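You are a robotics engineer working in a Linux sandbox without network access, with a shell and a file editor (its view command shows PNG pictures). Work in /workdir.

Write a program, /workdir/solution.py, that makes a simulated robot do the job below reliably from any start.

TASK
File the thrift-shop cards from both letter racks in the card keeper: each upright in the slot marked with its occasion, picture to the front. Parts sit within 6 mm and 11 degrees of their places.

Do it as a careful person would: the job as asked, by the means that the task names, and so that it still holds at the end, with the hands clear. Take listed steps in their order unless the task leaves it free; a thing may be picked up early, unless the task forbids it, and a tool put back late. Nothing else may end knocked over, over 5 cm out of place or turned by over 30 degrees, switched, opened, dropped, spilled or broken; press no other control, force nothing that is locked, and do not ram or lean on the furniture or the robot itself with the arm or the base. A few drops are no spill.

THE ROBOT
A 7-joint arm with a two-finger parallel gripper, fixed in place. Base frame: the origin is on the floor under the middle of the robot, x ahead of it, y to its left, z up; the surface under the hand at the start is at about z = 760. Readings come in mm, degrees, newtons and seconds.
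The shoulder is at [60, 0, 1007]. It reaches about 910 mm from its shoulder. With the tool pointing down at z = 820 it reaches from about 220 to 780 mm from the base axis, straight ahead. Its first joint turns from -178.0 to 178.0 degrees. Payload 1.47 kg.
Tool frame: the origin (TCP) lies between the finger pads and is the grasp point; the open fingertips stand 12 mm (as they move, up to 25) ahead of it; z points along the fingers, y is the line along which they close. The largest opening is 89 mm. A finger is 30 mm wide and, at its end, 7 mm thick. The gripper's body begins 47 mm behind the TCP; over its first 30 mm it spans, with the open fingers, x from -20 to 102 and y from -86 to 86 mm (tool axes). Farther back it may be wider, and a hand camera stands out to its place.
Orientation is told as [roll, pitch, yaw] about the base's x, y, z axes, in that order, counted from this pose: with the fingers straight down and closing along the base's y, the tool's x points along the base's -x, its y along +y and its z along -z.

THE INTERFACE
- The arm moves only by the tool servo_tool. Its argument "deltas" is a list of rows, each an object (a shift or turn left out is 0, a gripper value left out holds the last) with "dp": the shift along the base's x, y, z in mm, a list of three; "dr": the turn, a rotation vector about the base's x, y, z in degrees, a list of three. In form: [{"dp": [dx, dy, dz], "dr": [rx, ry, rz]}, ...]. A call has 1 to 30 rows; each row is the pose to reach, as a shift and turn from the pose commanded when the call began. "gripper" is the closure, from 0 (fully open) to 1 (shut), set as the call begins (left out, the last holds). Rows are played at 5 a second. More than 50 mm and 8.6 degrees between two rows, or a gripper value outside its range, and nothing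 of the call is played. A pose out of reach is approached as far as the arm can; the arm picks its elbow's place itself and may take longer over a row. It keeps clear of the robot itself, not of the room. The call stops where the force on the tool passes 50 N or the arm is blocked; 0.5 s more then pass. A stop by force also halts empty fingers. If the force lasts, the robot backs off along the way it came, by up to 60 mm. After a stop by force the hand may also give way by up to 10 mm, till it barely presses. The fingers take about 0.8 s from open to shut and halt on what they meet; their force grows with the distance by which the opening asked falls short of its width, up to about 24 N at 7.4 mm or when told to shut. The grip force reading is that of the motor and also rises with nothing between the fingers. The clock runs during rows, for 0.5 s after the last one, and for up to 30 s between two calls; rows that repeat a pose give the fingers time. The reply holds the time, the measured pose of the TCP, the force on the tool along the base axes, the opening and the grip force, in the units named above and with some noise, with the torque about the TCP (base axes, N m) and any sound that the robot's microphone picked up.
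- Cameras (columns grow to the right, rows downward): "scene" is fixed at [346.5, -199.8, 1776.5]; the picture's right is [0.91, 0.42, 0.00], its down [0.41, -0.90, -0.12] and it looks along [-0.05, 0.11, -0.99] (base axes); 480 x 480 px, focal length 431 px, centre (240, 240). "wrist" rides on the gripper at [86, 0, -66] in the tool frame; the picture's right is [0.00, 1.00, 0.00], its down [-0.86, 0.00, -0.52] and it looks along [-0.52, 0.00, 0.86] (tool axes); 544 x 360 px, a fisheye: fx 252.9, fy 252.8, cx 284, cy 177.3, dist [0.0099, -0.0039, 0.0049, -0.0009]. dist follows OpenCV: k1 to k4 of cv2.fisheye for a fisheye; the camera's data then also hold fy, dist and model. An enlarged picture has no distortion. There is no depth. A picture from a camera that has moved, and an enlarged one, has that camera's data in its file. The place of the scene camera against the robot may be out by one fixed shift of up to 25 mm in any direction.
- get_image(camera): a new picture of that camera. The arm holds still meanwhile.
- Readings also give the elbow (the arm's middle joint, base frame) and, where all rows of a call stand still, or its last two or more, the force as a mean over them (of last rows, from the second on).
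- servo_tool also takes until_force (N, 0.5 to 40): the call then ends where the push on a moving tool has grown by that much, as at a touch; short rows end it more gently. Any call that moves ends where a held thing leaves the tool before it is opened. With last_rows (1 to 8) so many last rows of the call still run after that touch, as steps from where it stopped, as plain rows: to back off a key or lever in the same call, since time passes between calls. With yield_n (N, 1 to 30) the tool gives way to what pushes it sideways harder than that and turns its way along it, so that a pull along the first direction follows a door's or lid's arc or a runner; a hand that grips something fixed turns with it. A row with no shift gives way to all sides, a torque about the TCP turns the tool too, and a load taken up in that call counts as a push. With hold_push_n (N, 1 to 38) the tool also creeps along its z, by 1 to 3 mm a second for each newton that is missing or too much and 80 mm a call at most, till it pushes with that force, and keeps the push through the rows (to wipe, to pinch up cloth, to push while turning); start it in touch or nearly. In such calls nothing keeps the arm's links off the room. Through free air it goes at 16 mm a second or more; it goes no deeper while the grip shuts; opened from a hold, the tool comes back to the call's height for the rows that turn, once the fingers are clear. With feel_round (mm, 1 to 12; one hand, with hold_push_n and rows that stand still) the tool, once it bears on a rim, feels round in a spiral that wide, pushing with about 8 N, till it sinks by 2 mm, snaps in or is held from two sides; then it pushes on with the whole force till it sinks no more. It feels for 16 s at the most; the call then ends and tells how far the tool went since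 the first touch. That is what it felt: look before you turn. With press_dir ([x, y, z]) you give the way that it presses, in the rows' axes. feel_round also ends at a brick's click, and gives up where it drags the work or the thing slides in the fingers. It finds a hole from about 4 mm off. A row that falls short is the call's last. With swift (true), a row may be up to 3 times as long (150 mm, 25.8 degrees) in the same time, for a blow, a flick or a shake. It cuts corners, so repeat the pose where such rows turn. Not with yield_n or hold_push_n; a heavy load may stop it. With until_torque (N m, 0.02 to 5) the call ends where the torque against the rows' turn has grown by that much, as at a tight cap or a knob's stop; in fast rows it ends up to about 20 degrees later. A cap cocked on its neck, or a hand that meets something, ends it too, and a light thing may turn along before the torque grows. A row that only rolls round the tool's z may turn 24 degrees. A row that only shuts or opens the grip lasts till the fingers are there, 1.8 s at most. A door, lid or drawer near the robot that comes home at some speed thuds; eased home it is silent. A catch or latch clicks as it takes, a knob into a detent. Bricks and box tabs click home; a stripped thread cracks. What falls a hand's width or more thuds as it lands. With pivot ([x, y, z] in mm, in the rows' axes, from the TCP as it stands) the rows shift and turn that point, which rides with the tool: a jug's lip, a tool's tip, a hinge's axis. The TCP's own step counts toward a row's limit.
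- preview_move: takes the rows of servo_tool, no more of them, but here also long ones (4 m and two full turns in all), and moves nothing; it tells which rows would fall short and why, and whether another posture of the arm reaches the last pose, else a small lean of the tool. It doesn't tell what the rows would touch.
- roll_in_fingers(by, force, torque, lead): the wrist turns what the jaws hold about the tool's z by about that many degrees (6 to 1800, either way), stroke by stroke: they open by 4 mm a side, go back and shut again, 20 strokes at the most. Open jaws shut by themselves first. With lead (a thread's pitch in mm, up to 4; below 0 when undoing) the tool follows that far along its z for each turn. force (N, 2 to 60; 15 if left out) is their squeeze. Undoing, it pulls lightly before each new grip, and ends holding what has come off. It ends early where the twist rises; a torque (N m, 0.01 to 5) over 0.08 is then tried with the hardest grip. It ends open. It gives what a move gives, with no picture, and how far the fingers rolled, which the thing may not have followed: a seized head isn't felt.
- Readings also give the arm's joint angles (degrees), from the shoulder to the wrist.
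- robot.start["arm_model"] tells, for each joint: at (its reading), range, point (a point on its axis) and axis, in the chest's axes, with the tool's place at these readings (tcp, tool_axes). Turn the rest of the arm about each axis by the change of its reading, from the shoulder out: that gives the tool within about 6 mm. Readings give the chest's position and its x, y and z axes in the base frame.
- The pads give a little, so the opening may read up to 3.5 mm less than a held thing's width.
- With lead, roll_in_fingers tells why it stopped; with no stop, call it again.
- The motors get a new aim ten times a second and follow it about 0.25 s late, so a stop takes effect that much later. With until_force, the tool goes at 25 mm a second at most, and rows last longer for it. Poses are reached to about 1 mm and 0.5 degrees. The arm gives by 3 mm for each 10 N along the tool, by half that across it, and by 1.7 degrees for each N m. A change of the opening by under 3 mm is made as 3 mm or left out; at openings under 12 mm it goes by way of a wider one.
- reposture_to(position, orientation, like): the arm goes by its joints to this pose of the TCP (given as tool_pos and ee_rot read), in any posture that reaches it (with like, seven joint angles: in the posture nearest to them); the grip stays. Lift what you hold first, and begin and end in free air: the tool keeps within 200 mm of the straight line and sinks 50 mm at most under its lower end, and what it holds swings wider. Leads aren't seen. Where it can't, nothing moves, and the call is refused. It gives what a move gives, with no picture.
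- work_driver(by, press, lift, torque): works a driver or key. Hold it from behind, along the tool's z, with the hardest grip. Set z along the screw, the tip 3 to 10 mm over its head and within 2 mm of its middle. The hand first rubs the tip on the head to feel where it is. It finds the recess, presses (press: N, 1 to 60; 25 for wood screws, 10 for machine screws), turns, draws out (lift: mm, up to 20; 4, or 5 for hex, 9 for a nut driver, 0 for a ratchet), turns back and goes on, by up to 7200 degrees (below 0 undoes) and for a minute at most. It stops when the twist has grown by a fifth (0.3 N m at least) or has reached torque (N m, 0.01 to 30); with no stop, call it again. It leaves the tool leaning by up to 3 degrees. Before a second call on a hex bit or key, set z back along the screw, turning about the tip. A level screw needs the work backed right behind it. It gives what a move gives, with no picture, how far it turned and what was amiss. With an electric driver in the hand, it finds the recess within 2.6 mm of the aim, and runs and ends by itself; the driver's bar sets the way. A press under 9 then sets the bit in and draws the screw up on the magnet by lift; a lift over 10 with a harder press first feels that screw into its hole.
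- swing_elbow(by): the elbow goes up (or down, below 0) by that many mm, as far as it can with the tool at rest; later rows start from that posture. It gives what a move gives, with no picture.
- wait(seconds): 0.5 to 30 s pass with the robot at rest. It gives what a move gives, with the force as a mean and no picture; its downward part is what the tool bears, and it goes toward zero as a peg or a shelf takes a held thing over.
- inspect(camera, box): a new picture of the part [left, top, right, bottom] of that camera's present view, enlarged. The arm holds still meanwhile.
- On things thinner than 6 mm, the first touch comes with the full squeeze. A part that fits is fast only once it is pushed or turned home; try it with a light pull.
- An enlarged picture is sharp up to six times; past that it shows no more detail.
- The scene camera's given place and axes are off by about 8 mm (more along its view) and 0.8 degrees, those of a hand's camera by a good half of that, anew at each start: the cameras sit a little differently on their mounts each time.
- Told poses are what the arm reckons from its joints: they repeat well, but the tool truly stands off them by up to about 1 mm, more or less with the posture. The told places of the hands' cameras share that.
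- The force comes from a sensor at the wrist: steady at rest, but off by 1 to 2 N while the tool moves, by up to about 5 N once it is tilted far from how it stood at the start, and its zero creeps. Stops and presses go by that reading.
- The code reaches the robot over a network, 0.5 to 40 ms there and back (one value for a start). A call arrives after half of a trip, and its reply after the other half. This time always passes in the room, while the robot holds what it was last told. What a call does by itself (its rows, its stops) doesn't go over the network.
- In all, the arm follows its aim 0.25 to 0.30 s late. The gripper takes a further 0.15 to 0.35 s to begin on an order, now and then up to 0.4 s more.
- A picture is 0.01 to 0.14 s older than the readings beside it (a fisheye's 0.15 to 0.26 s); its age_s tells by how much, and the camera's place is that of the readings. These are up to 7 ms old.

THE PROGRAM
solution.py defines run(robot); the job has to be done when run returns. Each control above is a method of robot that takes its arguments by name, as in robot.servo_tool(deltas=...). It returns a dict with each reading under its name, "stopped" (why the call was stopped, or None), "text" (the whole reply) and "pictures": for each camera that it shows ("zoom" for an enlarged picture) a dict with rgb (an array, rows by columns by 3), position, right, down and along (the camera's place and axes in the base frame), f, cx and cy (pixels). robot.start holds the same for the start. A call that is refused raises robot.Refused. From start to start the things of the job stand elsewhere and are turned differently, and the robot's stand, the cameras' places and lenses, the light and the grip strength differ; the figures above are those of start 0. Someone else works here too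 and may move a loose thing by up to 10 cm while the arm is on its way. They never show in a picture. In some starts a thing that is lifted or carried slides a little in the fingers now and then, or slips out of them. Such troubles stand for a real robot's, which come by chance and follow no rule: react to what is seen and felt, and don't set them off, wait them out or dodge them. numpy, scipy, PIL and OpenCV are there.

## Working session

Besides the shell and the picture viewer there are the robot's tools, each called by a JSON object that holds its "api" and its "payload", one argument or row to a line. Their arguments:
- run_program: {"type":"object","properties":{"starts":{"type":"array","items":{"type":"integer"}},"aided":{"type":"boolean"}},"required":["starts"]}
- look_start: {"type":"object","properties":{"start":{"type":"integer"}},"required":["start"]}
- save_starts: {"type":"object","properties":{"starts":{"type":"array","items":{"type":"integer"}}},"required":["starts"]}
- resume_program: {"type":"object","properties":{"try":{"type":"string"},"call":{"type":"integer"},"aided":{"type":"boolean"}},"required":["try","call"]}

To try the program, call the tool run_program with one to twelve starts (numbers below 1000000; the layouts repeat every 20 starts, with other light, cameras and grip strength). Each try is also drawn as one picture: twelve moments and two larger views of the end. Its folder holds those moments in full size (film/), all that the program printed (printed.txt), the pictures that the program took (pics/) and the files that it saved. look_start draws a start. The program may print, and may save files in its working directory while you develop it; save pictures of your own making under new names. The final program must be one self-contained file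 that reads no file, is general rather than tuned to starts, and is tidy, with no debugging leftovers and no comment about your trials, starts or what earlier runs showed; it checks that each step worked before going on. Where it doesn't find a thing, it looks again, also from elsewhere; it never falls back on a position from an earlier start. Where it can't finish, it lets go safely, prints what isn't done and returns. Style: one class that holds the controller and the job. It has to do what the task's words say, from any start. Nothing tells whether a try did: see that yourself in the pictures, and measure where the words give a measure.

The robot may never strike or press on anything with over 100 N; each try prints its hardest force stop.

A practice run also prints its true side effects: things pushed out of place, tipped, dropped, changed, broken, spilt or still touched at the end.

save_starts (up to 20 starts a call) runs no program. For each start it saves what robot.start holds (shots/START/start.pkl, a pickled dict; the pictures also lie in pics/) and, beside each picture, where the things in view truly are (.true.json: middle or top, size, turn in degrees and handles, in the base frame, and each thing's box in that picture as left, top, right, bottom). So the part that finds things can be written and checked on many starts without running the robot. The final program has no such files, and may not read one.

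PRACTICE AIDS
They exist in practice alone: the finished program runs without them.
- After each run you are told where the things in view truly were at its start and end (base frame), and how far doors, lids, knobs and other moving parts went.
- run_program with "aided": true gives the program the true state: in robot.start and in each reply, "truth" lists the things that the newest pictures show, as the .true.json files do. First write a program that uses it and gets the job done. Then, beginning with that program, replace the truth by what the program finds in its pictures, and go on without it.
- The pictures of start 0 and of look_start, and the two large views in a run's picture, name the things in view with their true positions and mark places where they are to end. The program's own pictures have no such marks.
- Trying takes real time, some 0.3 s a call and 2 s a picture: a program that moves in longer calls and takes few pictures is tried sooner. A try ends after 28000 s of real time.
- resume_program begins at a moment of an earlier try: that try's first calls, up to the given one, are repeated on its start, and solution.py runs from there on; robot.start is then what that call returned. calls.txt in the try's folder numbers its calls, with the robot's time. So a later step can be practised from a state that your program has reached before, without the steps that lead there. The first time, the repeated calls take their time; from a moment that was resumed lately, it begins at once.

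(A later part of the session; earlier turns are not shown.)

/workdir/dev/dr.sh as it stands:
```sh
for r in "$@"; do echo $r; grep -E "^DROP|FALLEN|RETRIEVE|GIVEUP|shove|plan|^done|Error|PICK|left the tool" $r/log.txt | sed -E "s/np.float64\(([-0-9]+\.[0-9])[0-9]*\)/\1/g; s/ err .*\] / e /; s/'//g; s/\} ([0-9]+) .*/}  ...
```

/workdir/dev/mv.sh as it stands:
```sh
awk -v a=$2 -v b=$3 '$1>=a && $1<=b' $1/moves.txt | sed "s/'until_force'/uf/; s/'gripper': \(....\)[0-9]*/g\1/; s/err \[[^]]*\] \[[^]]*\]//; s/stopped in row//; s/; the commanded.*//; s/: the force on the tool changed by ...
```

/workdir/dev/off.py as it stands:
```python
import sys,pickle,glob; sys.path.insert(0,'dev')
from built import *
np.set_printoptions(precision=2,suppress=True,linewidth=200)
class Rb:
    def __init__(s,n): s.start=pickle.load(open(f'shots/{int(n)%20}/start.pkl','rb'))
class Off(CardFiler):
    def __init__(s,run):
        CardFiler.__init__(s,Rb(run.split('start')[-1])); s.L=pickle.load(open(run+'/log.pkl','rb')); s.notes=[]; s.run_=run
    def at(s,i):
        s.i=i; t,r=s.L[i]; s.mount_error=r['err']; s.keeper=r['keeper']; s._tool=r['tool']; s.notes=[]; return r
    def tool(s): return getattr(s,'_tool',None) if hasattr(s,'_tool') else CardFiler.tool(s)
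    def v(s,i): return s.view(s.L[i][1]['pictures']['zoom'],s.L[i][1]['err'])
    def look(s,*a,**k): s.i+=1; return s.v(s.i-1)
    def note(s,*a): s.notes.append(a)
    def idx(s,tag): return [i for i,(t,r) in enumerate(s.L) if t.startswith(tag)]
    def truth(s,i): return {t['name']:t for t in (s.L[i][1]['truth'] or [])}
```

```bash
cd /workdir; sed -n 870,1330p dev/main.py
```

```text
            if score > 0.65:
                return self.settle(card), cards
        return None

    # ----------------------------------------------------------------- planning

    def slot(self, name):
        return self.keeper @ self.pose(SLOTS[self.slot_of[name]])

    def free_slots(self):
        return sorted(set(range(len(SLOTS))) - {self.slot_of[name] for name in self.filed})

    def covered(self, name):
        """Tells whether a fallen card is in the way to this occasion's slot."""
        return any((abs(self.apply(np.linalg.inv(self.slot(name)) @ card, SHEET)[:, :2]) < (12, 48)).all(1).any()
                   for other, card in self.strays.items() if other != name)

    def seat_of(self, card):
        """Where a card that leans in a slot would stand upright in its middle; any other stays."""
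        corners = self.apply(card, CORNERS)
        if abs(card[2, 0]) > 0.2 or (self.ground(corners) - corners[:, 2]).max() < RACK_DEPTH / 2:
            return card
        normal = self.unit(card[:3, 0] * (1, 1, 0))
        pivot = corners[np.argmin(corners[:, 2])] + self.uphill(card) * RACK_DEPTH / 2
        return self.turned(card, pivot, np.degrees(np.cross(card[:3, 0], normal)))

    def uphill(self, card):
        return self.unit((0, 0, 1) - card[2, 0] * card[:3, 0])

    def astride(self, card, seat, grip):
        """The grip's pose on the seat, shifted to where the card leans."""
        return self.pose(self.apply(card - seat, grip[:3, 3])) @ seat @ grip

    def choose_grip(self, card, name, side):
        """The plainest grasp of a racked card with which the arm reaches both it and its slot, or None."""
        for seat, (offset, slant) in itertools.product(self.leaning(self.seat_of(card), TIPS), GRIPS):
            grip = self.grip_pose(side, offset, slant)
            astride = self.astride(card, seat, grip)
            if max(self.stretch(self.raised(pose, DRAW)) for pose in (astride, self.slot(name) @ grip)) <= REACH + 6:
                self.note("grip", offset, slant, round(seat[2, 0] * 57))
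                return dict(grip=grip, scoop=0, opening=PICK_OPENING, astride=astride, pinch=seat @ grip,
                            pull=DRAW * seat[:3, 2])
        return None

    def obstacles(self, about, cards):
        """Points on these cards and on the ground about a pose."""
        axis = np.arange(-220, 221, 6.0)
        grid = about[:3, 3] + np.stack(np.meshgrid(axis, axis, 0), -1).reshape(-1, 3)
        grid[:, 2] = self.ground(grid)
        blocks = grid[grid[:, 2] > TABLE_Z]
        return np.concatenate([grid, blocks - (0, 0, 10), blocks - (0, 0, 20), *(self.apply(c, SHEET) for c in cards)])

    def clearance(self, tool, opening, points, parts=FINGERS + BODY):
        """How far the hand keeps from these points."""
        local = self.apply(np.linalg.inv(tool), points)
        x, y, z = local[local[:, 2] < FINGER_TIP + 10].T
        return min(np.max([low - x, x - high, abs(y) - width - growth * opening, z - front], 0).min(initial=10)
                   for low, high, width, growth, front in parts)

    def edge_grips(self):
        """Grips all round a card: the frame in the middle of the pinch, its depth and its area."""
        for angle in range(-180, 180, 15):
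            frame = self.pose(MIDDLE, (angle, 0, 0))
            _, across, out = self.apply(np.linalg.inv(frame), SHEET).T
            for offset, depth in itertools.product(range(-70, 71, 10), (8, 11, 16, 24, 33)):
                strip = out[abs(across - offset) < 15]
                area = 16 * np.count_nonzero(strip > strip.max(initial=-99) - depth + 2)
                if area > 170:
                    yield angle, frame @ self.pose((0, offset, strip.max() - depth / 2)), depth, area

    def grasps(self, card, cards, play):
        """The best clear grasp of a fallen card from each way. A lying card is scooped by a steeper tool."""
        seat, lying = self.seat_of(card), abs(card[2, 0]) > 0.7
        points, sheet = self.obstacles(card, cards), self.apply(card, SHEET)
        best = {}
        for (angle, frame, depth, area), side, scoop in itertools.product(
                self.edge_grips(), (1, -1), (0, 15, 30, 45) if lying else (0,)):
            hand = self.pose((0, 0, FINGER_TIP - depth / 2 + GRIP_DEPTH - CARD_HEIGHT)) @ self.grip_pose(side)
            astride = self.astride(card, seat, frame @ self.pose(turn=(0, np.sign(card[2, 0]) * scoop, 0)) @ hand)
            if astride[2, 2] > -0.5 or self.stretch(astride) > REACH + 6:
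                continue
            opening = play + depth * np.sin(np.radians(scoop))
            pinch = (astride @ self.pose((0, np.sign(astride[2, 1]) * (play / 2 + 2), 0)) if scoop
                     else seat @ frame @ hand)
            ahead = astride @ self.pose((0, 0, -DRAW))
            room = min(self.clearance(astride, opening, points), self.clearance(astride, opening, sheet, BODY))
            if room > 1.5:
                room = min(room, self.clearance(pinch, opening, points),
                           *(self.clearance(self.raised(ahead, rise), opening, sheet) for rise in (0, 25, 50)))
            merit = min(room, 5) + min(area, 600) / 150 - 3 * astride[2, 2] - scoop / 12 - self.random.random() / 2
            if room > 1.5 and merit > best.get((angle, side, scoop), {"merit": -99})["merit"]:
                best[angle, side, scoop] = dict(merit=merit, grip=frame @ hand, scoop=scoop, opening=opening,
                                                astride=astride, pinch=pinch, angle=angle, depth=depth, room=room,
                                                pull=2 * MIDDLE if lying else DRAW * self.uphill(seat))
        return list(best.values())

    def stances(self, name, turn):
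        """Where a card can stand, turned so far in its plane: a slot and its pose there."""
        if turn == 0:
            yield self.slot(name), np.eye(4)
            return
        for index, facing, sign in itertools.product(self.free_slots(), (0, 180), (1, -1)):
            card = self.turned(np.eye(4), MIDDLE, (180, 0, 0)) if turn == 180 else self.resting(sign * turn, 2)
            card = self.pose(turn=(0, 0, facing)) @ card
            if self.apply(card, MIDDLE)[1] * SLOTS[index, 1] > -1 or (index + 6) % 12 in self.free_slots():
                yield self.keeper @ self.pose(SLOTS[index]), card

    def choose_stance(self, name, grip, turns, points):
        """The first of these turns at which the hand can stand a card in a slot: it, the place and the hold."""
        for turn in turns:
            options = [(self.clearance(place @ card @ grip, RELEASE_OPENING + 4 if turn else 3, points),
                        2 * card[0, 0] + self.random.random(), place, card @ grip)
                       for place, card in self.stances(name, turn)
                       if (card @ grip)[2, 2] < -0.6 and self.stretch(place @ card @ grip) < REACH]
            for room, _, place, hold in sorted(options, key=lambda option: -option[0] - option[1])[:5]:
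                if room > 1.5 and self.reaches(place @ hold):
                    return turn, place, hold
        return None

    def plan(self, name, card, cards, least_merit=SURE_MERIT, play=10):
        """The best way to take a fallen card and stand it in a slot: the grasp and the stance, or None."""
        points, best = self.obstacles(self.keeper, cards), (-99, None)
        grasps = [grasp for grasp in self.grasps(card, cards, play) if grasp["merit"] > least_merit]
        for grasp in sorted(grasps, key=lambda grasp: abs(grasp["angle"]) / 15 - grasp["merit"]):
            turns = [turn for turn in STANCES[bool(grasp["scoop"]):] if grasp["merit"] - turn / 15 > best[0]]
            ahead = grasp["astride"] @ self.pose((0, 0, -DRAW))
            if turns and self.reaches(ahead, grasp["astride"], self.pose(grasp["pull"]) @ grasp["pinch"]):
                stance = self.choose_stance(name, grasp["grip"], turns, points)
                if stance:
                    best = (grasp["merit"] - stance[0] / 15, (grasp, stance))
        return best[1]

    # ---------------------------------------------------------------------- job

    def look_at_card(self, top, side, back, left, up):
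        """A picture of a standing card, with the TCP this far from the middle of its top edge."""
        tool = top @ self.pose((back, side * left, up + GRIP_DEPTH - CARD_HEIGHT)) @ self.grip_pose(side)
        self.travel(self.within_reach(tool, top[:3, 3]), gripper=1 - PICK_OPENING / FULL_OPENING)
        return self.look(self.apply(top, CORNERS * (1, 1, 0.83) - (5, 0, 0.83 * CARD_HEIGHT)), margin=25)

    def examine(self, top, side, play):
        """Looks at a standing card from the front and from above: its pose and its occasion, or None for both."""
        views = [self.look_at_card(top, side, -70, -25, 95), self.look_at_card(top, side, 0, 0, 60)]
        card, score = self.fit_card(views, top, side, play)
        title = score > 0.2 and self.read_title(views[0], card)
        if not title:
            return None, None
        name, left = title
        card = card @ self.pose((0, left, 0))
        self.faces.setdefault(name, self.print_on(views[0], card))
        return card, name

    def let_go(self):
        self.set_opening(max(RELEASE_OPENING, self.reading["opening"]))
        self.move(self.aim @ self.pose((0, 0, -DRAW)), 8)

    def pick(self, grasp, force):
        """Goes astride a card, pinches it and draws it out; tells whether it is in the hand."""
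        astride, pinch = grasp["astride"], grasp["pinch"]
        self.set_opening(grasp["opening"])
        if (self.move(astride @ self.pose((0, 0, -DRAW)), 10, until_force=4) and self.move(astride, 5, until_force=3)
                and self.move(pinch, 4)):
            unloaded = self.reading["ft_force"][2]
            self.set_opening(0)
            pinched = self.reading["opening"] > 0.25 if grasp["scoop"] else self.holding()
            drawn = pinched and self.move(self.pose(grasp["pull"]) @ pinch, 5, until_force=force)
            if drawn and self.holding() and unloaded - self.reading["ft_force"][2] < 2:
                return True
            if self.holding():
                self.move(pinch, 3, until_force=6)
        self.let_go()
        return False

    def carry(self, card, hold, **options):
        """Takes the held card's foot to a pose; tells whether it got there, still held."""
        return self.holding() and self.move(self.within_reach(card @ hold, card[:3, 3]), **options) and self.holding()

    def carry_over(self, place, hold):
        """Takes the held card up, clear of all others, and over a place."""
        return (self.carry(self.at_height(self.aim @ np.linalg.inv(hold), CARRY_HEIGHT), hold)
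                and self.carry(self.at_height(place, CARRY_HEIGHT), hold))

    def stand(self, place, hold):
        """Feels the held card down into a slot and leaves it against the back wall; tells whether it went in."""
        if (self.carry_over(place, hold) and self.carry(self.raised(place, 80), hold, step=5, until_force=3)
                and self.carry(self.raised(place, KEEPER_DEPTH + 10), hold, step=5, until_force=3)
                and self.move(self.raised(place, 6) @ hold, 2, until_force=2.5)):
            self.move(self.raised(place, -8) @ hold, 1, until_force=2)
        if not self.holding():
            return False
        gap = (np.linalg.inv(place) @ self.tool() @ np.linalg.inv(hold))[2, 3]
        self.note("depth", gap)
        if gap > 13:
            self.move(self.raised(self.aim, 15))
            return False
        rest = place @ self.pose((2, 0, gap), (0, 0.6, 0)) @ hold
        self.play([self.raised(self.aim, 1.5)] * 2 + [self.raised(rest, 1.5)] * 2 + [self.raised(rest, 0.3)] * 2)
        self.let_go()
        return True

    def lay_down(self):
        """Lowers a card that is still held till it touches, and lets go."""
        if self.holding():
            self.move(self.at_height(self.aim, 0), 5, until_force=2.5)
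        self.let_go()

    def transfer(self, name, grip, place, hold):
        """Lifts the held card high, turns it and stands it at a place; tells whether it went in."""
        nudges = ((0, 0, 0), (0, 3, 0), (0, -3, 0), (2, 0, 0), (-2, 0, 0), (0, 6, 0), (0, -6, 0))
        if (all(self.holding() and self.move(pose) for pose in (self.above(self.aim), self.above(place @ hold)))
                and any(self.stand(place @ self.pose(nudge), hold) for nudge in nudges)):
            self.parked[name] = place @ hold @ np.linalg.inv(grip)
            return True
        return False

    def put_aside(self, name, grip, cards):
        """Stands a card that is still held on a corner in a free slot, or else lays it down."""
        stance = self.holding() and self.choose_stance(name, grip, STANCES[1:], self.obstacles(self.keeper, cards))
        if not (stance and self.transfer(name, grip, *stance[1:])):
            self.lay_down()

    def insert(self, name, grip, side):
        """Measures how the card is held, over strips of bare wood, and stands it in its slot; tells whether it did."""
        hold, strips = grip, itertools.cycle((2, 32, -28))
        for nudge in (0, 0, 2, -2, 4, -4):
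            twist = np.inf
            for back in itertools.islice(strips, 3):
                if not self.carry_over(self.keeper @ self.pose((back, side * 35, 0)), grip):
                    return False
                self.check_keeper(side)
                self.note("keeper", self.keeper)
                seen = self.measure_hold(grip, side)
                if seen and seen[0] < twist:
                    twist, hold = seen
                if twist < 3:
                    break
            if self.stand(self.slot(name) @ self.pose((0, nudge, 0)), hold):
                return True
        return False

    def push_top(self, top, side, start, end, resting):
        """Moves the shut fingertips along a top edge's back axis, resting on the edge or else just under its level."""
        tool = top @ self.pose((0, 0, GRIP_DEPTH + FINGER_TIP - CARD_HEIGHT - 3.5)) @ self.grip_pose(side)
        start, end = (self.within_reach(self.pose(top[:3, 0] * back) @ tool, self.apply(top, (back, 0, -3.5)))
                      for back in (start, end))
        self.set_opening(0)
        if self.travel(self.raised(start, 15)):
            self.move(start, 1.5, until_force=1.5)
        if self.distance(start) < 2:
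            self.move(end, 2, until_force=3)
        elif resting:
            self.play(self.path(self.raised(end, self.aim[2, 3] - start[2, 3] - 0.5), 3), hold_push_n=2.5)
            self.aim = self.tool()
        self.move(self.raised(self.aim, 25), 8)

    def tip_back(self, side, seats):
        """Combs these seats of a rack from the rear, so that a card that was knocked forward leans back again."""
        for seat in reversed(seats):
            self.push_top(self.top_of(seat), side, KNOCKED_LEAN - 12, RACK_LEAN - 8, resting=False)

    def check_filed(self, name):
        """Tells whether this occasion's card stands in its slot, and straightens it if it leans."""
        side, slot = self.camera_side(), self.slot(name)
        for attempt in range(3):
            card, title = self.examine(self.top_of(slot), side, 14)
            if title != name:
                self.filed.discard(name)
                return False
            lean = self.apply(np.linalg.inv(slot) @ card, 2 * MIDDLE)[0]
            self.note("lean", lean)
            if abs(lean) < 7.5 or attempt == 2:
                break
            self.push_top(self.top_of(slot), side, lean - 2 * np.sign(lean), -5.5 * np.sign(lean), resting=True)
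            self.disturbed = True
        self.filed.add(name)
        self.strays.pop(name, None)
        return True

    def retrieve(self, name, points):
        """Finds a card that went astray near one of these points and files it; tells whether it is filed."""
        for _ in range(12):
            self.return_to_keeper()
            self.strays.pop(name, None)
            found = next(filter(None, (self.find_fallen(name, point) for point in points)), None)
            if not found:
                return False
            card, cards = found
            self.strays[name] = card
            points = [self.apply(card, MIDDLE), self.keeper[:3, 3]]
            if np.linalg.norm(self.apply(card - self.slot(name), CORNERS), axis=1).max() < 16:
                return self.check_filed(name)
            if self.covered(name):
                return False
            plan = self.plan(name, card, cards)
            if not plan and self.shove(name, card, cards):
                continue
            plan = plan or self.plan(name, card, cards, least_merit=-3, play=6)
            if not plan:
                return False
            grasp, (turn, place, hold) = plan
            self.note("plan", {k: grasp[k] for k in ("merit", "angle", "depth", "room", "scoop")}, turn, place)
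            self.travel(self.above(grasp["astride"] @ self.pose((0, 0, -DRAW))))
            if self.pick(grasp, 8):
                self.parked.pop(name, None)
                if not self.transfer(name, grasp["grip"], place, hold):
                    self.put_aside(name, grasp["grip"], cards)
                points.insert(0, self.aim[:3, 3])
                if turn == 0:
                    self.return_to_keeper()
                    if self.check_filed(name):
                        return True
        return False

    def recover(self, name, points):
        """Files a card that went astray and sets right the racked cards that it may have knocked."""
        self.disturbed = True
        self.retrieve(name, points)
        self.return_to_keeper()
        for side, seats in (self.racks if name in self.unfound() else self.racked).items():
            self.tip_back(side, seats)

    def shoves(self, card, points, skews):
        """Clear pushes on a lying card's edges: the tool's first pose, the shift and whether the tip has ground."""
        for length, skew, angle in itertools.product((20, 35, 55, 80, 110), skews, 90 * self.random.permutation(4)):
            frame = card @ self.pose(MIDDLE, (angle, 0, 0))
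            size = abs(self.apply(self.pose(turn=(angle, 0, 0)), CORNERS[2] - MIDDLE))
            way = np.array([0, np.sin(np.radians(skew)), np.cos(np.radians(skew))])
            edge = self.apply(frame, -way * size[2] / way[2])
            lane = self.pose(edge, (0, 0, np.degrees(np.arctan2(frame[1, 2], frame[0, 2]))))
            shift = self.unit(frame[:3, :3] @ way * (1, 1, 0)) * length
            track = self.ground(self.apply(lane, [(-9, left, 0) for left in (-13, 0, 13)])
                                + np.linspace(0, shift * (1 + 9 / length), 20)[:, None]).max(1)
            tip = max(track.max(), edge[2] - 6)
            middle = self.apply(frame, way * (length + 12))
            swept = [abs(self.apply(np.linalg.inv(frame), points - (0, 0, 6) - shift * share)) for share in (0.5, 1)]
            grounded = track[0] == tip and abs(card[2, 0]) > 0.999
            blocked = any((near < size + (3, 0, 0)).all(1).any() for near in swept)
            if (blocked or abs(card[2, 0]) < 0.97 or tip > edge[2] + (2 if grounded else -3)
                    or middle[2] - self.ground(middle) > 10):
                continue
            for side in (1, -1):
                tool = lane @ self.pose((-12, 0, tip - edge[2] + FINGER_TIP))
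                tool[:3, :3] = lane[:3, :3] @ self.grip_pose(side)[:3, :3]
                if (all(self.clearance(self.pose(shift * share + (0, 0, 4)) @ tool, 0, points) > 2
                        for share in (0, 0.5, 1)) and self.reaches(tool, self.pose(shift) @ tool)):
                    yield tool, shift, grounded
                    break

    def choose_shove(self, name, card, cards):
        """A push after which a lying card can be scooped, else one that brings all of it onto the keeper, or None."""
        def jut(pose):
            return (abs(self.apply(np.linalg.inv(self.keeper) @ pose, CORNERS)[:, :2]) - OUTLINE[-1, :2]).max()

        points = self.obstacles(card, cards)
        for tool, shift, grounded in self.shoves(card, points, (0,)):
            sheet = self.apply(card, SHEET) + shift
            if (sheet[:, 2] - self.ground(sheet)).max() > 8 and self.plan(name, self.pose(shift) @ card, cards):
                return tool, shift, grounded
        return next(((tool, shift, grounded) for tool, shift, grounded in self.shoves(card, points, (0, 25, -25))
                     if jut(self.pose(shift) @ card) < -15 < jut(card) - 3), None)

    def shove(self, name, card, cards):
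        """Pushes a lying card on by an edge; tells whether there was a way."""
        choice = self.choose_shove(name, card, cards)
        if not choice:
            return False
        tool, shift, grounded = choice
        self.note("shove", shift, grounded)
        self.travel(self.above(tool), gripper=1.0)
        if self.move(self.raised(tool, 8), 10, until_force=4):
            self.move(self.raised(tool, -5 if grounded else 1.5), 1, until_force=1.5)
            self.play(self.path(self.pose(shift + 5.5 * self.unit(shift)) @ self.aim, 3),
                      **({"hold_push_n": 2} if grounded else {"until_force": 3}))
        self.aim = self.tool()
        self.move(self.raised(self.pose(-3 * self.unit(shift)) @ self.aim, 3))
        self.move(self.above(self.aim))
        return True

    def file_card(self, card, name, side):
        """Takes a card from its rack to its slot; tells whether all went as planned."""
        grasp, seat = self.choose_grip(card, name, side), self.seat_of(card)
        if grasp is None:
            return False
        held = self.pick(grasp, 3)
        if not held and self.examine(self.top_of(seat), side, 22)[1] == name:
            self.tip_back(side, self.racked.get(side, []))
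            return False
        self.racked[side] = [other for other in self.racked.get(side, [])
                             if np.linalg.norm(other[:3, 3] - seat[:3, 3]) > RACK_PITCH / 2]
        if held and not self.insert(name, grasp["grip"], side):
            self.put_aside(name, grasp["grip"], [self.slot(other) for other in self.filed])
        points = [self.aim[:3, 3], self.keeper[:3, 3], seat[:3, 3]]
        if held and self.check_filed(name):
            return True
        self.recover(name, points)
        return False

    def missing(self):
        return [name for name in TITLES if name not in self.filed]

    def unfound(self):
        return [name for name in self.missing() if name not in self.strays]

    def empty_rack(self, place, side):
        """Files the cards that stand about a place, and looks afresh after each setback."""
        setbacks = [0] * len(RACK_TOPS)
        while self.unfound():
            self.return_to_keeper()
            for step, (score, top) in enumerate(self.survey(place, side)):
                if score < 0.1 or setbacks[step] >= 3 or not self.unfound():
                    continue
                card, name = self.examine(top, side, 6)
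                if not (self.covered(name) or self.file_card(card, name, side) if name else score < 0.35):
                    setbacks[step] += 1
                    break
            else:
                return

    def file_all(self):
        if not self.find_keeper():
            print("The card keeper was not found.")
            return
        for back, left in RACK_PLACES:
            places = [(self.keeper @ self.pose((back, side * left, 0)), side) for side in (1, -1)]
            places = [(place, 1 if self.bearing(place) < self.heading(self.keeper) else -1) for place, _ in places]
            places.sort(key=lambda place: np.linalg.norm(place[0][:3, 3] - self.shoulder))
            if self.unfound():
                self.survey(*places[1])
            for place in places:
                self.empty_rack(*place)
        for name in self.faces.keys() - self.filed:
            places = [self.strays.get(name, self.keeper)] + [rack[2] for rack in self.racks.values()]
            self.retrieve(name, [self.apply(place, MIDDLE) for place in places])
        for _ in range(4):
            self.disturbed = False
            for name in sorted(self.filed, key=self.slot_of.get):
                if not self.check_filed(name):
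                    self.recover(name, [self.slot(name)[:3, 3]])
            if not self.disturbed:
                break
        self.return_to_keeper()

    def run(self):
        try:
            self.file_all()
        except self.robot.Refused as refusal:
            print("Stopped, as the robot refused a call:", refusal)
            self.aim = self.tool()
            with contextlib.suppress(self.robot.Refused):
                self.lay_down()
                self.move(self.raised(self.aim, DRAW))
        print("Not filed: " + ", ".join(self.missing()) if self.missing() else "All cards are filed.")


def run(robot):
    CardFiler(robot).run()
```

```bash
cd /workdir; cat dev/t53.py; cat dev/tp.py; bash dev/dr.sh runs/034_start223 runs/034_start230 | cut -c1-200 | head -70
```

```text
import sys; sys.path.insert(0,'dev')
from tf2 import *
run=sys.argv[1]; K=int(sys.argv[2])
for k,(f,st,wide,close,t) in enumerate(events(run)):
    if k!=K: continue
    card,cards=st['result']; name=st['name']; inv=np.linalg.inv(f.keeper)
    print(f.apply(inv@card,CORNERS))
    for play in (10,6):
      G=sorted(f.grasps(card,cards,play),key=lambda g:-g['merit'])
      for g in G[:10]: print(play,round(g['merit'],1),g['angle'],g['scoop'],g['depth'],round(g['room'],1),(inv@g['astride'])[:3,2],(inv@g['astride'])[:3,3],round(f.stretch(g['astride'])))
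    cv2.imwrite('pics/m.png',np.hstack([cv2.resize(draw(f,v,[card]),(480,360)) for v in close[:3]]))
    break
import sys; sys.path.insert(0,'dev')
from tf2 import *
run=sys.argv[1]; K=[int(x) for x in sys.argv[2:]]
for k,(f,st,wide,close,t) in enumerate(events(run)):
    if k not in K: continue
    card,cards=st['result']; name=st['name']
    print(k,f.apply(np.linalg.inv(f.keeper),card[:3,3]),(np.linalg.inv(f.keeper)@card)[:3,:3].T.ravel())
    pts=f.obstacles(f.keeper,cards)
    for g in sorted(f.grasps(card,cards,6),key=lambda g:abs(g['angle']))[:10]:
        h=f.slot(name)@g['grip']
        print('  ',g['angle'],g['scoop'],round(g['merit'],1),g['depth'],g['grip'][1:3,3],'down',round(g['astride'][2,2],2),'slot z',round(h[2,2],2),'stretch',round(f.stretch(h)),'clear',round(f.clearance(h,17,pts),1),'head',round(f.heading(g['astride'])),round(f.heading(h)))
    p=f.plan(name,card,cards) or f.plan(name,card,cards,-3,6); print(p and (p[0]['angle'],p[1][0]))
    ims=[cv2.resize(draw(f,v,[card]),(500,420)) for v in (wide[0],wide[2],wide[5])]
    cv2.imwrite(f'pics/m{run[-2:]}.png',np.hstack(ims))
runs/034_start223
DROP 0 wedding leg 2 0 1 time 69.7
 FALLEN wedding true [-20.65 173.62 8.57] 85 e 84.5
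 plan {merit: 7.3, angle: -45, depth: 33, room: 10.0, scoop: 45} 25
 FALLEN wedding true [-72.92 62.91 51.57] 26 e 25.6
 plan {merit: 11.9, angle: -30, depth: 33, room: 7.2, scoop: 0} 0
 FALLEN wedding true [-14.37 -60.22 49.57] 17 e 17.2
 plan {merit: 11.9, angle: -15, depth: 33, room: 9.9, scoop: 0} 0
RETRIEVE wedding True 566.2
DROP 1 good luck leg 1 1 9 time 736.4
 FALLEN good luck true [ -44.07 -176.62 -9.43] 90 e 89.8
 plan {merit: 7.5, angle: -90, depth: 24, room: 6.3, scoop: 15} 45
 FALLEN good luck true [-38.59 -84.11 41.57] 67 e 66.3
 plan {merit: 11.7, angle: -45, depth: 33, room: 10.0, scoop: 0} 0
RETRIEVE good luck True 968.9
DROP 2 birthday leg 2 0 1 time 1135.7
 FALLEN birthday true [-67.08 47.57 0.57] 90 e 90.0
 plan {merit: 7.2, angle: 75, depth: 24, room: 6.2, scoop: 45} 25
 FALLEN birthday true [-119.22 106.86 -12.43] 90 e 90.2
 plan {merit: 5.3, angle: -180, depth: 11, room: 4.7, scoop: 45} 135
 PICK failed 1326.9
 FALLEN birthday true [-119.93 106.03 -12.43] 90 e 90.2
 plan {merit: 5.0, angle: -180, depth: 11, room: 4.6, scoop: 45} 135
 PICK failed 1403.9
 FALLEN birthday true [-120.02 106.08 -13.43] 90 e 90.5
 plan {merit: 5.5, angle: -180, depth: 11, room: 4.7, scoop: 45} 135
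 PICK failed 1484.0
 FALLEN birthday true [-120.51 106.74 -13.43] 90 e 89.8
 plan {merit: 5.4, angle: -180, depth: 11, room: 4.7, scoop: 45} 135
 PICK failed 1563.7
 FALLEN birthday true [-121.7 107.23 -13.43] 90 e 89.6
 plan {merit: 5.2, angle: -180, depth: 11, room: 4.6, scoop: 45} 135
 PICK failed 1645.0
 FALLEN birthday true [-122.05 107.2 -13.43] 90 e 89.7
 plan {merit: 5.1, angle: -180, depth: 11, room: 4.5, scoop: 45} 135
 PICK failed 1729.3
 FALLEN birthday true [-122.84 107.46 -13.43] 90 e 89.8
 plan {merit: 5.4, angle: -180, depth: 11, room: 4.7, scoop: 45} 135
 PICK failed 1810.9
 FALLEN birthday true [-122.89 107.49 -13.43] 90 e 89.8
 plan {merit: 5.2, angle: -180, depth: 11, room: 4.5, scoop: 45} 135
 PICK failed 1887.5
 FALLEN birthday true [-123.15 107.18 -13.43] 90 e 90.0
 plan {merit: 5.1, angle: -180, depth: 11, room: 4.6, scoop: 45} 135
 PICK failed 1970.4
 FALLEN birthday true [-122.85 106.92 -13.43] 90 e 89.9
 plan {merit: 5.2, angle: -180, depth: 11, room: 4.8, scoop: 45} 135
 PICK failed 2055.9
 FALLEN birthday true [-123.38 108.14 -13.43] 90 e 89.8
 plan {merit: 5.1, angle: -180, depth: 11, room: 4.5, scoop: 45} 135
 PICK failed 2135.1
RETRIEVE birthday False 2135.1
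GIVEUP birthday
done 2 2137.4
runs/034_start230
DROP 0 wedding leg 3 0 2 time 92.0
 FALLEN wedding true [113.1 52.82 -8.52] 111 e 111.1
 plan {merit: 4.8, angle: -180, depth: 8, room: 4.1, scoop: 45} 135
 FALLEN wedding true [-39.5 88.34 42.48] 115 e 114.7
 plan {merit: 11.2, angle: -75, depth: 33, room: 10.0, scoop: 0} 25
 FALLEN wedding true [ 47.38 -43.72 51.48] 24 e 24.0
 plan {merit: 11.9, angle: -30, depth: 33, room: 7.9, scoop: 0} 0
RETRIEVE wedding True 420.0
DROP 1 good luck leg 1 2 8 time 599.7
 FALLEN good luck true [ -15.94 -168.5 -6.52] 90 e 89.8
 plan {merit: 6.5, angle: -75, depth: 11, room: 4.8, scoop: 30} 25
 FALLEN good luck true [-73.95 -41.35 52.48] 27 e 26.4
 plan {merit: 11.9, angle: -30, depth: 33, room: 7.9, scoop: 0} 0
RETRIEVE good luck True 848.2
DROP 2 birthday leg 1 3 8 time 1009.6
```

```bash
cd /workdir; cat dev/tf2.py; grep -n "" runs/034_start230/log.txt | tail -40 | cut -c1-220; python3 dev/t53.py runs/034_start223 7
```

```text
import time
from off import *
class F(Off):
    def reaches(s,*poses): return all(s.stretch(p)<=REACH+8 for p in poses)
def events(run):
    f=F(run)
    for i,(tag,r) in enumerate(f.L):
        if 'state' in r:
            st=r['state']; f.at(i); f.racks=st['racks']; f.racked=st['racked']; f.faces=st['faces']; f.filed=st['filed']; f.slot_of=st['slot_of']
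            wide=[f.v(j) for j in range(i,i+7)]; close=[f.v(j) for j in range(i+7,min(i+12,len(f.L)))]
            yield f,st,wide,close,st['T'].get(f"small {st['name']} card")
def draw(f,v,cards,lines=()):
    i=v['rgb'][...,::-1].astype(np.uint8).copy()
    for l in lines: p=f.project(v,l); cv2.line(i,tuple(p[0].astype(int)),tuple(p[1].astype(int)),(255,0,0),1)
    for k,c in enumerate(cards): cv2.polylines(i,[f.project(v,f.apply(c,[(0,-44.5,0),(0,44.5,0),(0,44.5,127),(0,0,127),(0,0,117),(0,0,127),(0,-44.5,127)])).round().astype(np.int32)],True,(0,255,0) if k==0 else (0,0,255),1)
    return i

def face_of(f,name,upto):
    i=[i for i,(tag,r) in enumerate(f.L[:upto]) if r.get('found') and r['found'][1]==name][0]
    return f.print_on(f.v(i-1),f.L[i][1]['found'][0])
if __name__=='__main__':
  for run in sys.argv[1:]:
    if '011' in run:
        import tfall
        f,st,t=tfall.load(run); E=[(f,st,f.views,None,t)]
    else: E=itertools.islice(events(run),1)
    for f,st,wide,close,t in E:
        name=st['name']; f.faces[name]=face_of(f,name,9999); t0=time.time()
        cards=f.standing_cards(wide); f.notes=[]; G=sorted(f.fallen_guesses(wide,name,cards),key=lambda g:-g[0])
        c=G[0][1]
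        print(run[5:],name,round(time.time()-t0),'tilt',round(np.degrees(np.arccos(c[2,2]))),t['tilt'],[(round(float(n[2]),2),round(float(n[3]),2),round(float(np.linalg.norm(n[1]-t['centre'])))) for n in sorted(f.notes,key=lambda n:-n[2]-n[3])],end=' ')
        if close: f.fit_fallen(close,c,name,cards); n=f.notes[-1]; print('close',round(n[2],2),round(n[3],2),n[1]-t['centre'],end='')
        print(flush=True)
92:  STOP 803.0 [511.3, 401.7, 915.3] {'until_force': 2.5} stopped in row 9: the force on the tool changed by as much as was asked; the commanded pos
93:    depth [22.18]
94:  STOP 817.3 [508.8, 403.9, 916.1] {'until_force': 2.5} stopped in row 8: the force on the tool changed by as much as was asked; the commanded pos
95:    depth [22.86]
96:    depth [0.24]
97:    fit [ 4.4 -2.4  0.2  1.6] [0.83 0.65 0.85 0.83]
98:    title good luck [ 0.93  0.45 -0.25]
99:card good luck  err [ 0.68 -1.12  0.76] 0.2
100:    lean [4.4]
101:  FILED good luck True [ 1.97 -2.65] 1 [768.0, 895.0] bias None
102:RETRIEVE good luck True 848.2
103:  TIPBACK 852.0
104:  TIPBACK 867.9
105:  TIPBACK 880.0
106:  TIPBACK 892.0
107:  TIPBACK 904.0
108:  TIPBACK 916.1
109:  TIPBACK 928.1
110:  TIPBACK 947.3
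111:  TIPBACK 959.4
112:    rack [0.01 0.04 0.56 0.61 0.49 0.02] [547.74 187.59 892.22  46.95]
113:    fit [ 0.9  0.  -0.3  6.2] [0.79 0.37 0.74 0.79]
114:    title birthday [ 0.83  0.39 -0.5 ]
115:card birthday  err [-0.92 -0.83 -0.01] -0.3
116:    grip 0 0 0
117:DROP 2 birthday leg 1 3 8 time 1009.6
118:    fit [-11.4   3.2  -1.    9.2] [0.21 0.1  0.14 0.09]
119:card None
120:  FILED birthday False [  45.   -172.71] 30 [792.0, 903.0] bias None
121:find_fallen birthday 1020.5 [ 477.57  382.65 1105.22]
122:    fallen [522.47 367.15 847.21] [0.45] [0.82]
123:    fallen [523.06 367.06 845.24] [0.44] [0.82]
124:    fallen [560.55 218.38 795.17] [0.35] [-0.02]
125:    fallen [560.37 218.7  795.72] [0.36] [-0.03]
126:    fallen [557.94 222.1  801.48] [0.33] [-0.02]
127:    fallen [523.31 367.34 846.85] [0.36] [0.77]
128:  FALLEN birthday true [  -0.31 -119.29   54.48] 30 err [-0.18 -0.67 -0.27] 30.0
129:RETRIEVE birthday False 1058.7
130:GIVEUP birthday
131:done 2 1061.4
[[-160.91   42.12  -31.26]
 [ -80.28   42.62    6.42]
 [ -80.82  169.62    5.91]
 [-161.45  169.12  -31.76]]
10 5.2 -180 45 11 4.7 [ 0.3   0.71 -0.64] [-116.59   35.93    2.73] 192
10 5.0 -180 45 11 4.7 [ 0.3   0.71 -0.64] [-116.59   35.93    2.73] 192
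10 2.0 165 45 11 2.9 [ 0.46  0.68 -0.57] [-124.54   33.16   -0.98] 158
10 1.5 165 45 11 2.1 [ 0.46  0.68 -0.57] [-124.54   33.16   -0.98] 158
6 5.6 -180 45 11 5.0 [ 0.3   0.71 -0.64] [-116.59   35.93    2.73] 192
6 5.6 -180 45 11 5.0 [ 0.3   0.71 -0.64] [-116.59   35.93    2.73] 192
6 2.2 -150 45 16 1.9 [-0.02  0.61 -0.79] [-118.84   34.34   -0.27] 250
6 2.2 165 45 11 2.9 [ 0.46  0.68 -0.57] [-124.54   33.16   -0.98] 158
6 2.2 -150 45 16 1.9 [-0.02  0.61 -0.79] [-118.84   34.34   -0.27] 250
6 2.1 -165 45 11 2.4 [ 0.13  0.68 -0.72] [-126.74   33.14   -2.01] 216
6 1.8 -165 45 11 2.4 [ 0.13  0.68 -0.72] [-126.74   33.14   -2.01] 216
6 1.4 165 45 11 2.1 [ 0.46  0.68 -0.57] [-124.54   33.16   -0.98] 158
```

```bash
cd /workdir; bash dev/mv.sh runs/034_start223 1300 1330 | cut -c1-220; cp pics/m.png pics/m223.png; python3 dev/t53.py runs/034_start230 5; python3 dev/tp.py runs/034_start230 5
```

```text
1306.5 20 {} [348.9, 13.0, 1084.4] [-45.0, 25.2, 179.9]  [-0.3, -0.4, 0.1] 88.8 [-8.6, -46.0, -19.6, 146.5, 37.0, 79.6, -40.5] 297 None
1308.9 4 {gnp.float64(0.8002452292915503)} [348.9, 13.1, 1084.4] [-45.0, 25.2, 179.9]  [-0.2, -0.3, 0.1] 18.0 [-8.6, -46.0, -19.6, 146.5, 37.0, 79.6, -40.5] 297 None
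1320.8 29 {uf: 4} [349.2, 13.3, 823.8] [-45.0, 25.2, 179.9]  [-0.8, -0.7, 0.2] 18.0 [4.4, -12.2, -33.7, 164.4, 60.9, 51.6, -89.2] 194 None
1323.4 11 {uf: 3} [361.5, 43.6, 796.0] [-44.9, 25.2, 179.9]  [-0.4, -0.6, 0.7] 18.0 [10.4, -3.3, -30.3, 163.0, 76.3, 50.3, -97.7] 192  10
1324.7 4 {g0.79} [361.3, 43.6, 796.0] [-45.0, 25.2, 179.9]  [-0.4, -0.6, 0.7] 18.0 [10.4, -3.3, -30.4, 163.0, 76.2, 50.3, -97.7] 191 None
1326.9 8 {} [347.7, 11.4, 824.6] [-45.0, 25.2, 179.9]  [-0.6, -0.9, 0.2] 18.0 [3.9, -12.4, -33.7, 164.5, 60.2, 51.8, -89.1] 194 None
1329.3 9 {} [347.4, 11.3, 1084.2] [-44.9, 25.2, 179.9]  [-0.4, -0.5, 0.5] 18.0 [-7.7, -46.4, -20.6, 146.6, 36.1, 79.4, -40.1] 297 None
[[ -29.5  -165.81   -1.11]
 [ -35.09  -76.99   -0.18]
 [  28.4   -74.14  109.78]
 [  33.99 -162.96  108.85]]
10 10.9 -45 0 33 5.8 [-0.31 -0.72 -0.62] [  33.07 -138.61  110.17] 638
6 10.8 -45 0 33 5.8 [-0.31 -0.72 -0.62] [  33.07 -138.61  110.17] 638
5 [ -32.3  -121.4    -0.64] [ 0.86  0.06 -0.5  -0.06  1.    0.01  0.5   0.02  0.87]
   -45 0 10.9 33 [-20.12 128.23] down -0.62 slot z -0.71 stretch 536 clear 10.0 head -15 -45
None
```

View /workdir/pics/m223.png

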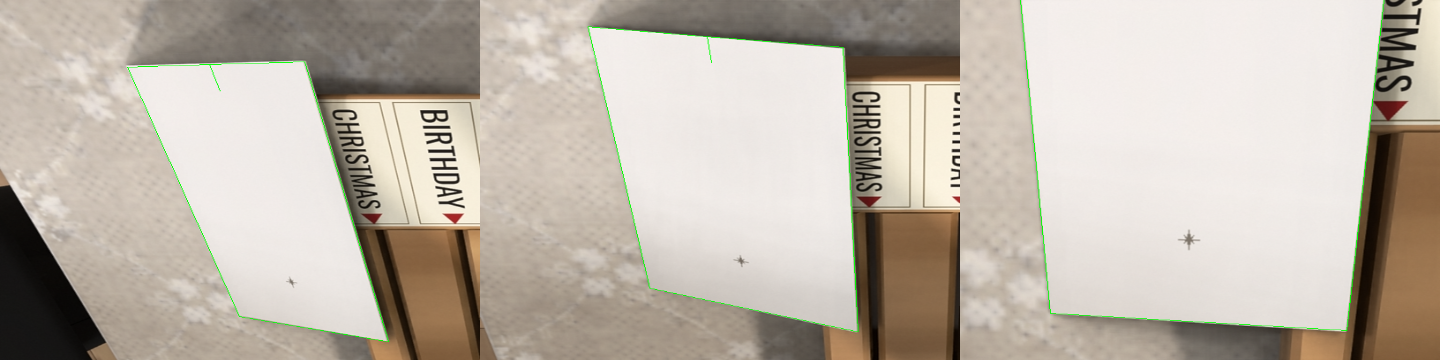

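```bash
cd /workdir; grep -n "STOP" runs/034_start223/log.txt | tail -5 | cut -c1-400; cat dev/mv.sh; cat dev/wrap.py | head -120
```

```text
241:  STOP 1807.4 [363.3, 46.0, 794.4] {'until_force': 3} stopped in row 11: the force on the tool changed by as much as was asked; the commanded po
253:  STOP 1884.0 [362.5, 44.2, 795.4] {'until_force': 3} stopped in row 11: the force on the tool changed by as much as was asked; the commanded po
265:  STOP 1966.9 [362.7, 44.6, 796.8] {'until_force': 3} stopped in row 10: the force on the tool changed by as much as was asked; the commanded po
277:  STOP 2052.4 [363.8, 45.5, 794.9] {'until_force': 3} stopped in row 11: the force on the tool changed by as much as was asked; the commanded po
289:  STOP 2131.6 [364.0, 45.7, 794.6] {'until_force': 3} stopped in row 11: the force on the tool changed by as much as was asked; the commanded po
awk -v a=$2 -v b=$3 '$1>=a && $1<=b' $1/moves.txt | sed "s/'until_force'/uf/; s/'gripper': \(....\)[0-9]*/g\1/; s/err \[[^]]*\] \[[^]]*\]//; s/stopped in row//; s/; the commanded.*//; s/: the force on the tool changed by as much as was asked//" | cut -c1-${4:-200}


# ---- development logging ----
import builtins, pickle, traceback
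np.set_printoptions(precision=2, suppress=True, linewidth=250)
def log(*a):
    with open('log.txt','a') as f: builtins.print(*a,file=f)
class Dev(CardFiler):
    def __init__(s,r):
        CardFiler.__init__(s,r); s.pics=[]; s.T={}; s.up(r.start); s.cur=None
    def up(s,r):
        for t in r.get('truth',[]): s.T[t['name']]=t
    def note(s,*a):
        log('   ',*[ (np.r_[x[:3,3],s.heading(x)] if getattr(x,'shape',0)==(4,4) else (x.ravel() if hasattr(x,'ravel') else x)) for x in a])
    def look(s,points,margin=12):
        import sys
        tag=sys._getframe(1).f_code.co_name
        real=s.robot; got=[]
        class P:
            def inspect(_,**k): got.append(real.inspect(**k)); return got[-1]
        s.robot=P()
        try: v=CardFiler.look(s,points,margin)
        finally: s.robot=real
        r=got[0]; s.up(r)
        s.pics.append((f'{tag} {s.cur}',dict(pictures=dict(r['pictures']),truth=r.get('truth'),err=s.mount_error,tool=s.tool(),keeper=s.keeper,points=np.array(points),args={k:x for k,x in sys._getframe(1).f_locals.items() if k in('top','side','hold','card','level','guess','name')})))
        return v
    def play(s,poses,**o):
        ok=CardFiler.play(s,poses,**o); r=s.reading
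        e=np.linalg.inv(poses[-1])@s.tool()
        with open('moves.txt','a') as f: builtins.print(r['time'],len(poses),o,r['tool_pos'],r['ee_rot'],'err',e[:3,3],Rotation.from_matrix(e[:3,:3]).as_rotvec(degrees=True),r['ft_force'],r['opening'],r['joint angles'],round(s.stretch(poses[-1])),r['stopped'],file=f)
        if not ok and not('as much as was asked' in str(r['stopped']) and o.get('until_force')==2): log('  STOP',r['time'],r['tool_pos'],o,str(r['stopped'])[:90])
        return ok
    def calibrate(s,g,si):
        ok=CardFiler.calibrate(s,g,si)
        log('calib',ok,[len(x[2]) for x in si],s.mount_error[:3,3],Rotation.from_matrix(s.mount_error[:3,:3]).as_rotvec(degrees=True),s.T.get('card keeper',{}).get('centre')); 
        if ok: s.note('keeper',s.keeper)
        return ok
    def examine(s,top,side,play):
        s.cur=None; r=CardFiler.examine(s,top,side,play); s.cur=r[1]
        s.pics[-1][1]['found']=r
        if s.T and r[1]:
            card=r[0]; c=s.apply(card,(0,0,63.5)); t=min((t for k,t in s.T.items() if k.startswith('small')),key=lambda t:np.linalg.norm(c-t['centre']))
            tn=t['name'][6:-5]; log('card',r[1],'' if tn==r[1] else 'WRONG '+tn,'err',(c-t['centre'])@card[:3,:3],round(s.heading(card)-t['yaw']-90,1))
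        else: log('card',s.cur)
        return r

    def measure_hold(s,hold,side):
        h=CardFiler.measure_hold(s,hold,side)
        t=s.T.get(f'small {s.cur} card')
        if t and h is not None:
            c=s.tool()@np.linalg.inv(h[1]); log('    holderr',(s.apply(c,(0,0,63.5))-t['centre'])@c[:3,:3],t['tilt'],round(float(np.degrees(np.arccos(min(1,c[2,2])))),1))
        return h
    def find_fallen(s,name,point):
        s.cur=name; n=len(s.pics); log('find_fallen',name,s.reading['time'],np.array(point))
        st=dict(racks=dict(s.racks),racked=dict(s.racked),faces=dict(s.faces),filed=set(s.filed),slot_of=s.slot_of,name=name,point=point)
        r=CardFiler.find_fallen(s,name,point); st['result']=r; st['T']=dict(s.T); s.pics[n][1]['state']=st
        t=s.T.get(f'small {name} card')
        if t: log('  FALLEN',name,'true',s.apply(np.linalg.inv(s.keeper),t['centre']),t['tilt'],'err',r and (s.apply(r[0],MIDDLE)-t['centre'])@r[0][:3,:3],r and round(float(np.degrees(np.arccos(min(1,r[0][2,2])))),1))
        else: log('  FALLEN',name,r and s.apply(np.linalg.inv(s.keeper)@r[0],MIDDLE))
        return r
    def retrieve(s,name,points):
        ok=CardFiler.retrieve(s,name,points); log('RETRIEVE',name,ok,s.reading['time']); return ok
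    def pick(s,*a):
        ok=CardFiler.pick(s,*a)
        if not ok: log('  PICK failed',s.reading['time'])
        return ok
    def push_top(s,*a,resting):
        log('  STRAIGHTEN' if resting else '  TIPBACK',s.reading['time']); return CardFiler.push_top(s,*a,resting)
    def check_filed(s,name):
        ok=CardFiler.check_filed(s,name); t=s.T.get(f'small {name} card')
        if t:
            K=s.T['card keeper']; k=s.pose(K['centre'],(0,0,K['yaw']+90))
            log('  FILED',name,ok,s.apply(np.linalg.inv(k),t['centre'])[:2]-SLOTS[s.slot_of[name],:2],t['tilt'],t['foot_top_z'],'bias',getattr(s,'b',None))
        else: log('  FILED',name,ok)
        return ok
def run(robot):
    d=Dev(robot)
    try: d.run()
    except Exception: log(traceback.format_exc()); raise
    finally: pickle.dump(d.pics,open('log.pkl','wb')); log('done',len(d.filed),d.reading['time'])
```

View /workdir/pics/m30.png

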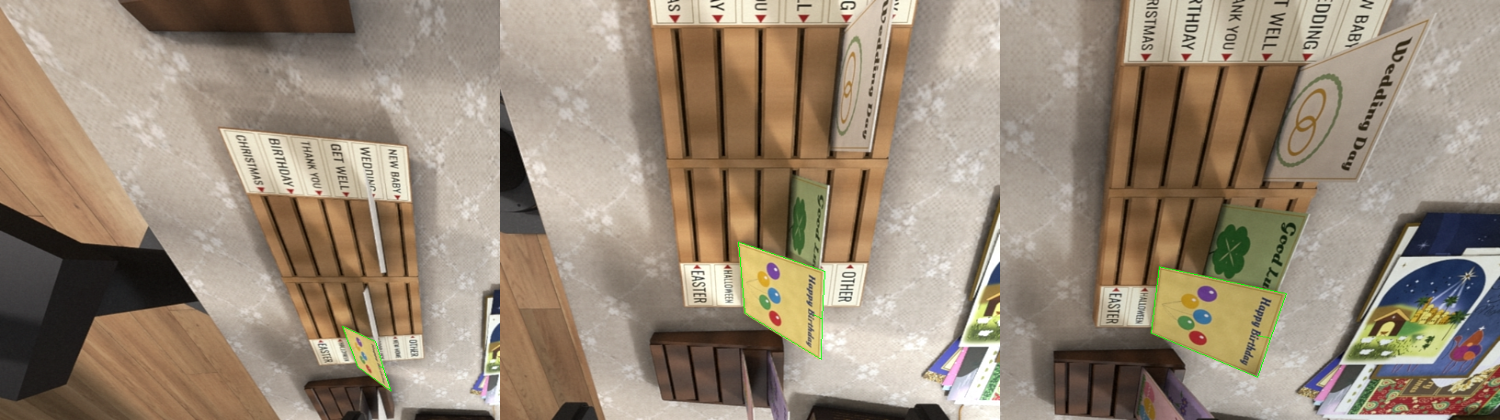

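```bash
cd /workdir; cat dev/res.py dev/x1.py dev/drop.py dev/edit.py; grep -n "" runs/034_start230/calls.txt | tail -45 | head -30 | cut -c1-150; ls shots | tr '\n' ' '
```

```text
# ---- development: resume ----
def restored(robot,run,i,cls=None):
    class R:
        def __getattr__(s,k): return getattr(robot,k)
    r=R(); r.start=pickle.load(open(f"/workdir/shots/{run.split('start')[-1]}/start.pkl",'rb'))
    d=(cls or Dev)(r); d.reading=robot.wait(seconds=0.5); d.aim=d.tool()
    L=pickle.load(open('/workdir/'+run+'/log.pkl','rb'))
    d.keeper,d.mount_error=L[i][1]['keeper'],L[i][1]['err']
    st=[x['state'] for t,x in L if 'state' in x]; st=min([(abs(k-i),x['state']) for k,(t,x) in enumerate(L) if 'state' in x],key=lambda a:a[0])[1]
    for k in ('racks','racked','faces','filed','slot_of'): setattr(d,k,st[k])
    return d
def run(robot):
    d=restored(robot,'runs/027_start110',160)
    try:
        for n in ('wedding','new baby','wedding','get-well'): d.check_filed(n)
        for n in ('christmas','birthday','easter','new baby'):
            d.push_top(d.top_of(d.slot(n)),d.camera_side(),2,-14,resting=True)
        for n in ('christmas','birthday','easter','new baby'): d.check_filed(n)
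    finally: pickle.dump(d.pics,open('log.pkl','wb'))

# ---- development: forced drops ----
import random
class Dropped(BaseException): pass
class Drop(Dev):
    def insert(s,name,grip,side):
        s.done=getattr(s,'done',set())
        rnd=s.rnd
        if len(s.filed)>=MOST: s.stand(s.slot(name),grip); raise Dropped
        if name in s.done or rnd.random()>DROP_P: return Dev.insert(s,name,grip,side)
        s.done.add(name)
        now=s.aim@np.linalg.inv(grip)
        m=s.at_height(s.keeper@s.pose((2,side*35,0)),CARRY_HEIGHT)
        places=[s.at_height(now,CARRY_HEIGHT),m,m,s.at_height(s.slot(name),CARRY_HEIGHT),s.raised(s.slot(name),45)]
        leg=rnd.choices(range(5),WEIGHTS)[0]
        for p in places[:leg]: s.carry(p,grip)
        p=places[leg]; rows=s.path(s.within_reach(p@grip,p[:3,3]),40)
        k=rnd.randrange(len(rows))
        if k>1: s.play(rows[:k-1])
        s.play(rows[max(k-1,0):k+2]+[rows[min(k+1,len(rows)-1)]]*2,gripper=1-9/89)
        s.robot.wait(seconds=1.0)
        s.play([s.aim]*4,gripper=1.0)
        log('DROP',len(s.filed),name,'leg',leg,k,len(rows),'time',s.reading['time'])
        return False
    def retrieve(s,name,points):
        ok=Dev.retrieve(s,name,points)
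        if not ok and STOP_AFTER:
            s.fails=getattr(s,'fails',0)+1
            t=s.T.get(f'small {name} card')
            inrack=t and t['tilt']<12 and abs(s.apply(np.linalg.inv(s.keeper),t['centre'])[1])>170
            if not inrack:
                log('GIVEUP',name); s.move(s.above(s.aim)); raise Dropped
        return ok
STOP_AFTER=True; DROP_P=0.5; MOST=99; WEIGHTS=[2,4,3,2,1]
def run(robot):
    d=Drop(robot); d.rnd=random.Random(int(np.asarray(robot.start['pictures']['scene']['rgb']).sum()))
    try: d.run()
    except Dropped: pass
    except Exception: log(traceback.format_exc()); raise
    finally: pickle.dump(d.pics,open('log.pkl','wb')); log('done',len(d.filed),d.reading['time'])
import re
class Ed:
    def __init__(e,p='/workdir/dev/main.py'): e.p=p; e.s=open(p).read()
    def sub(e,a,b):
        assert e.s.count(a)==1,(e.s.count(a),a); e.s=e.s.replace(a,b)
    def method(e,name,new):
        m=re.search(r'    def '+name+r'\(.*?(?=\n    def |\n    @static|\n    # ---|\n\ndef run)',e.s,re.S); assert m,name
        e.s=e.s[:m.start()]+(new.strip('\n')+'\n' if new else '')+e.s[m.end()+(0 if new else 1):]
    def save(e): open(e.p,'w').write(e.s)
534:534 995.5 s servo_tool
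535:535 997.0 s servo_tool
536:536 999.0 s servo_tool
537:537 1002.0 s servo_tool
538:538 1003.8 s servo_tool
539:539 1004.7 s servo_tool
540:540 1006.3 s servo_tool
541:541 1007.8 s wait
542:542 1009.6 s servo_tool
543:543 1011.4 s servo_tool
544:544 1013.5 s servo_tool
545:545 1015.5 s servo_tool
546:546 1015.5 s inspect
547:547 1017.1 s servo_tool
548:548 1017.1 s inspect
549:549 1019.1 s servo_tool
550:550 1020.5 s servo_tool
551:551 1020.5 s inspect
552:552 1022.3 s servo_tool
553:553 1022.4 s inspect
554:554 1024.2 s servo_tool
555:555 1024.2 s inspect
556:556 1025.8 s servo_tool
557:557 1025.8 s inspect
558:558 1027.4 s servo_tool
559:559 1027.4 s inspect
560:560 1028.8 s servo_tool
561:561 1028.8 s inspect
562:562 1030.5 s servo_tool
563:563 1030.5 s inspect
0 1 10 11 110 12 13 14 15 16 17 18 19 2 3 4 5 6 7 8 9 
```

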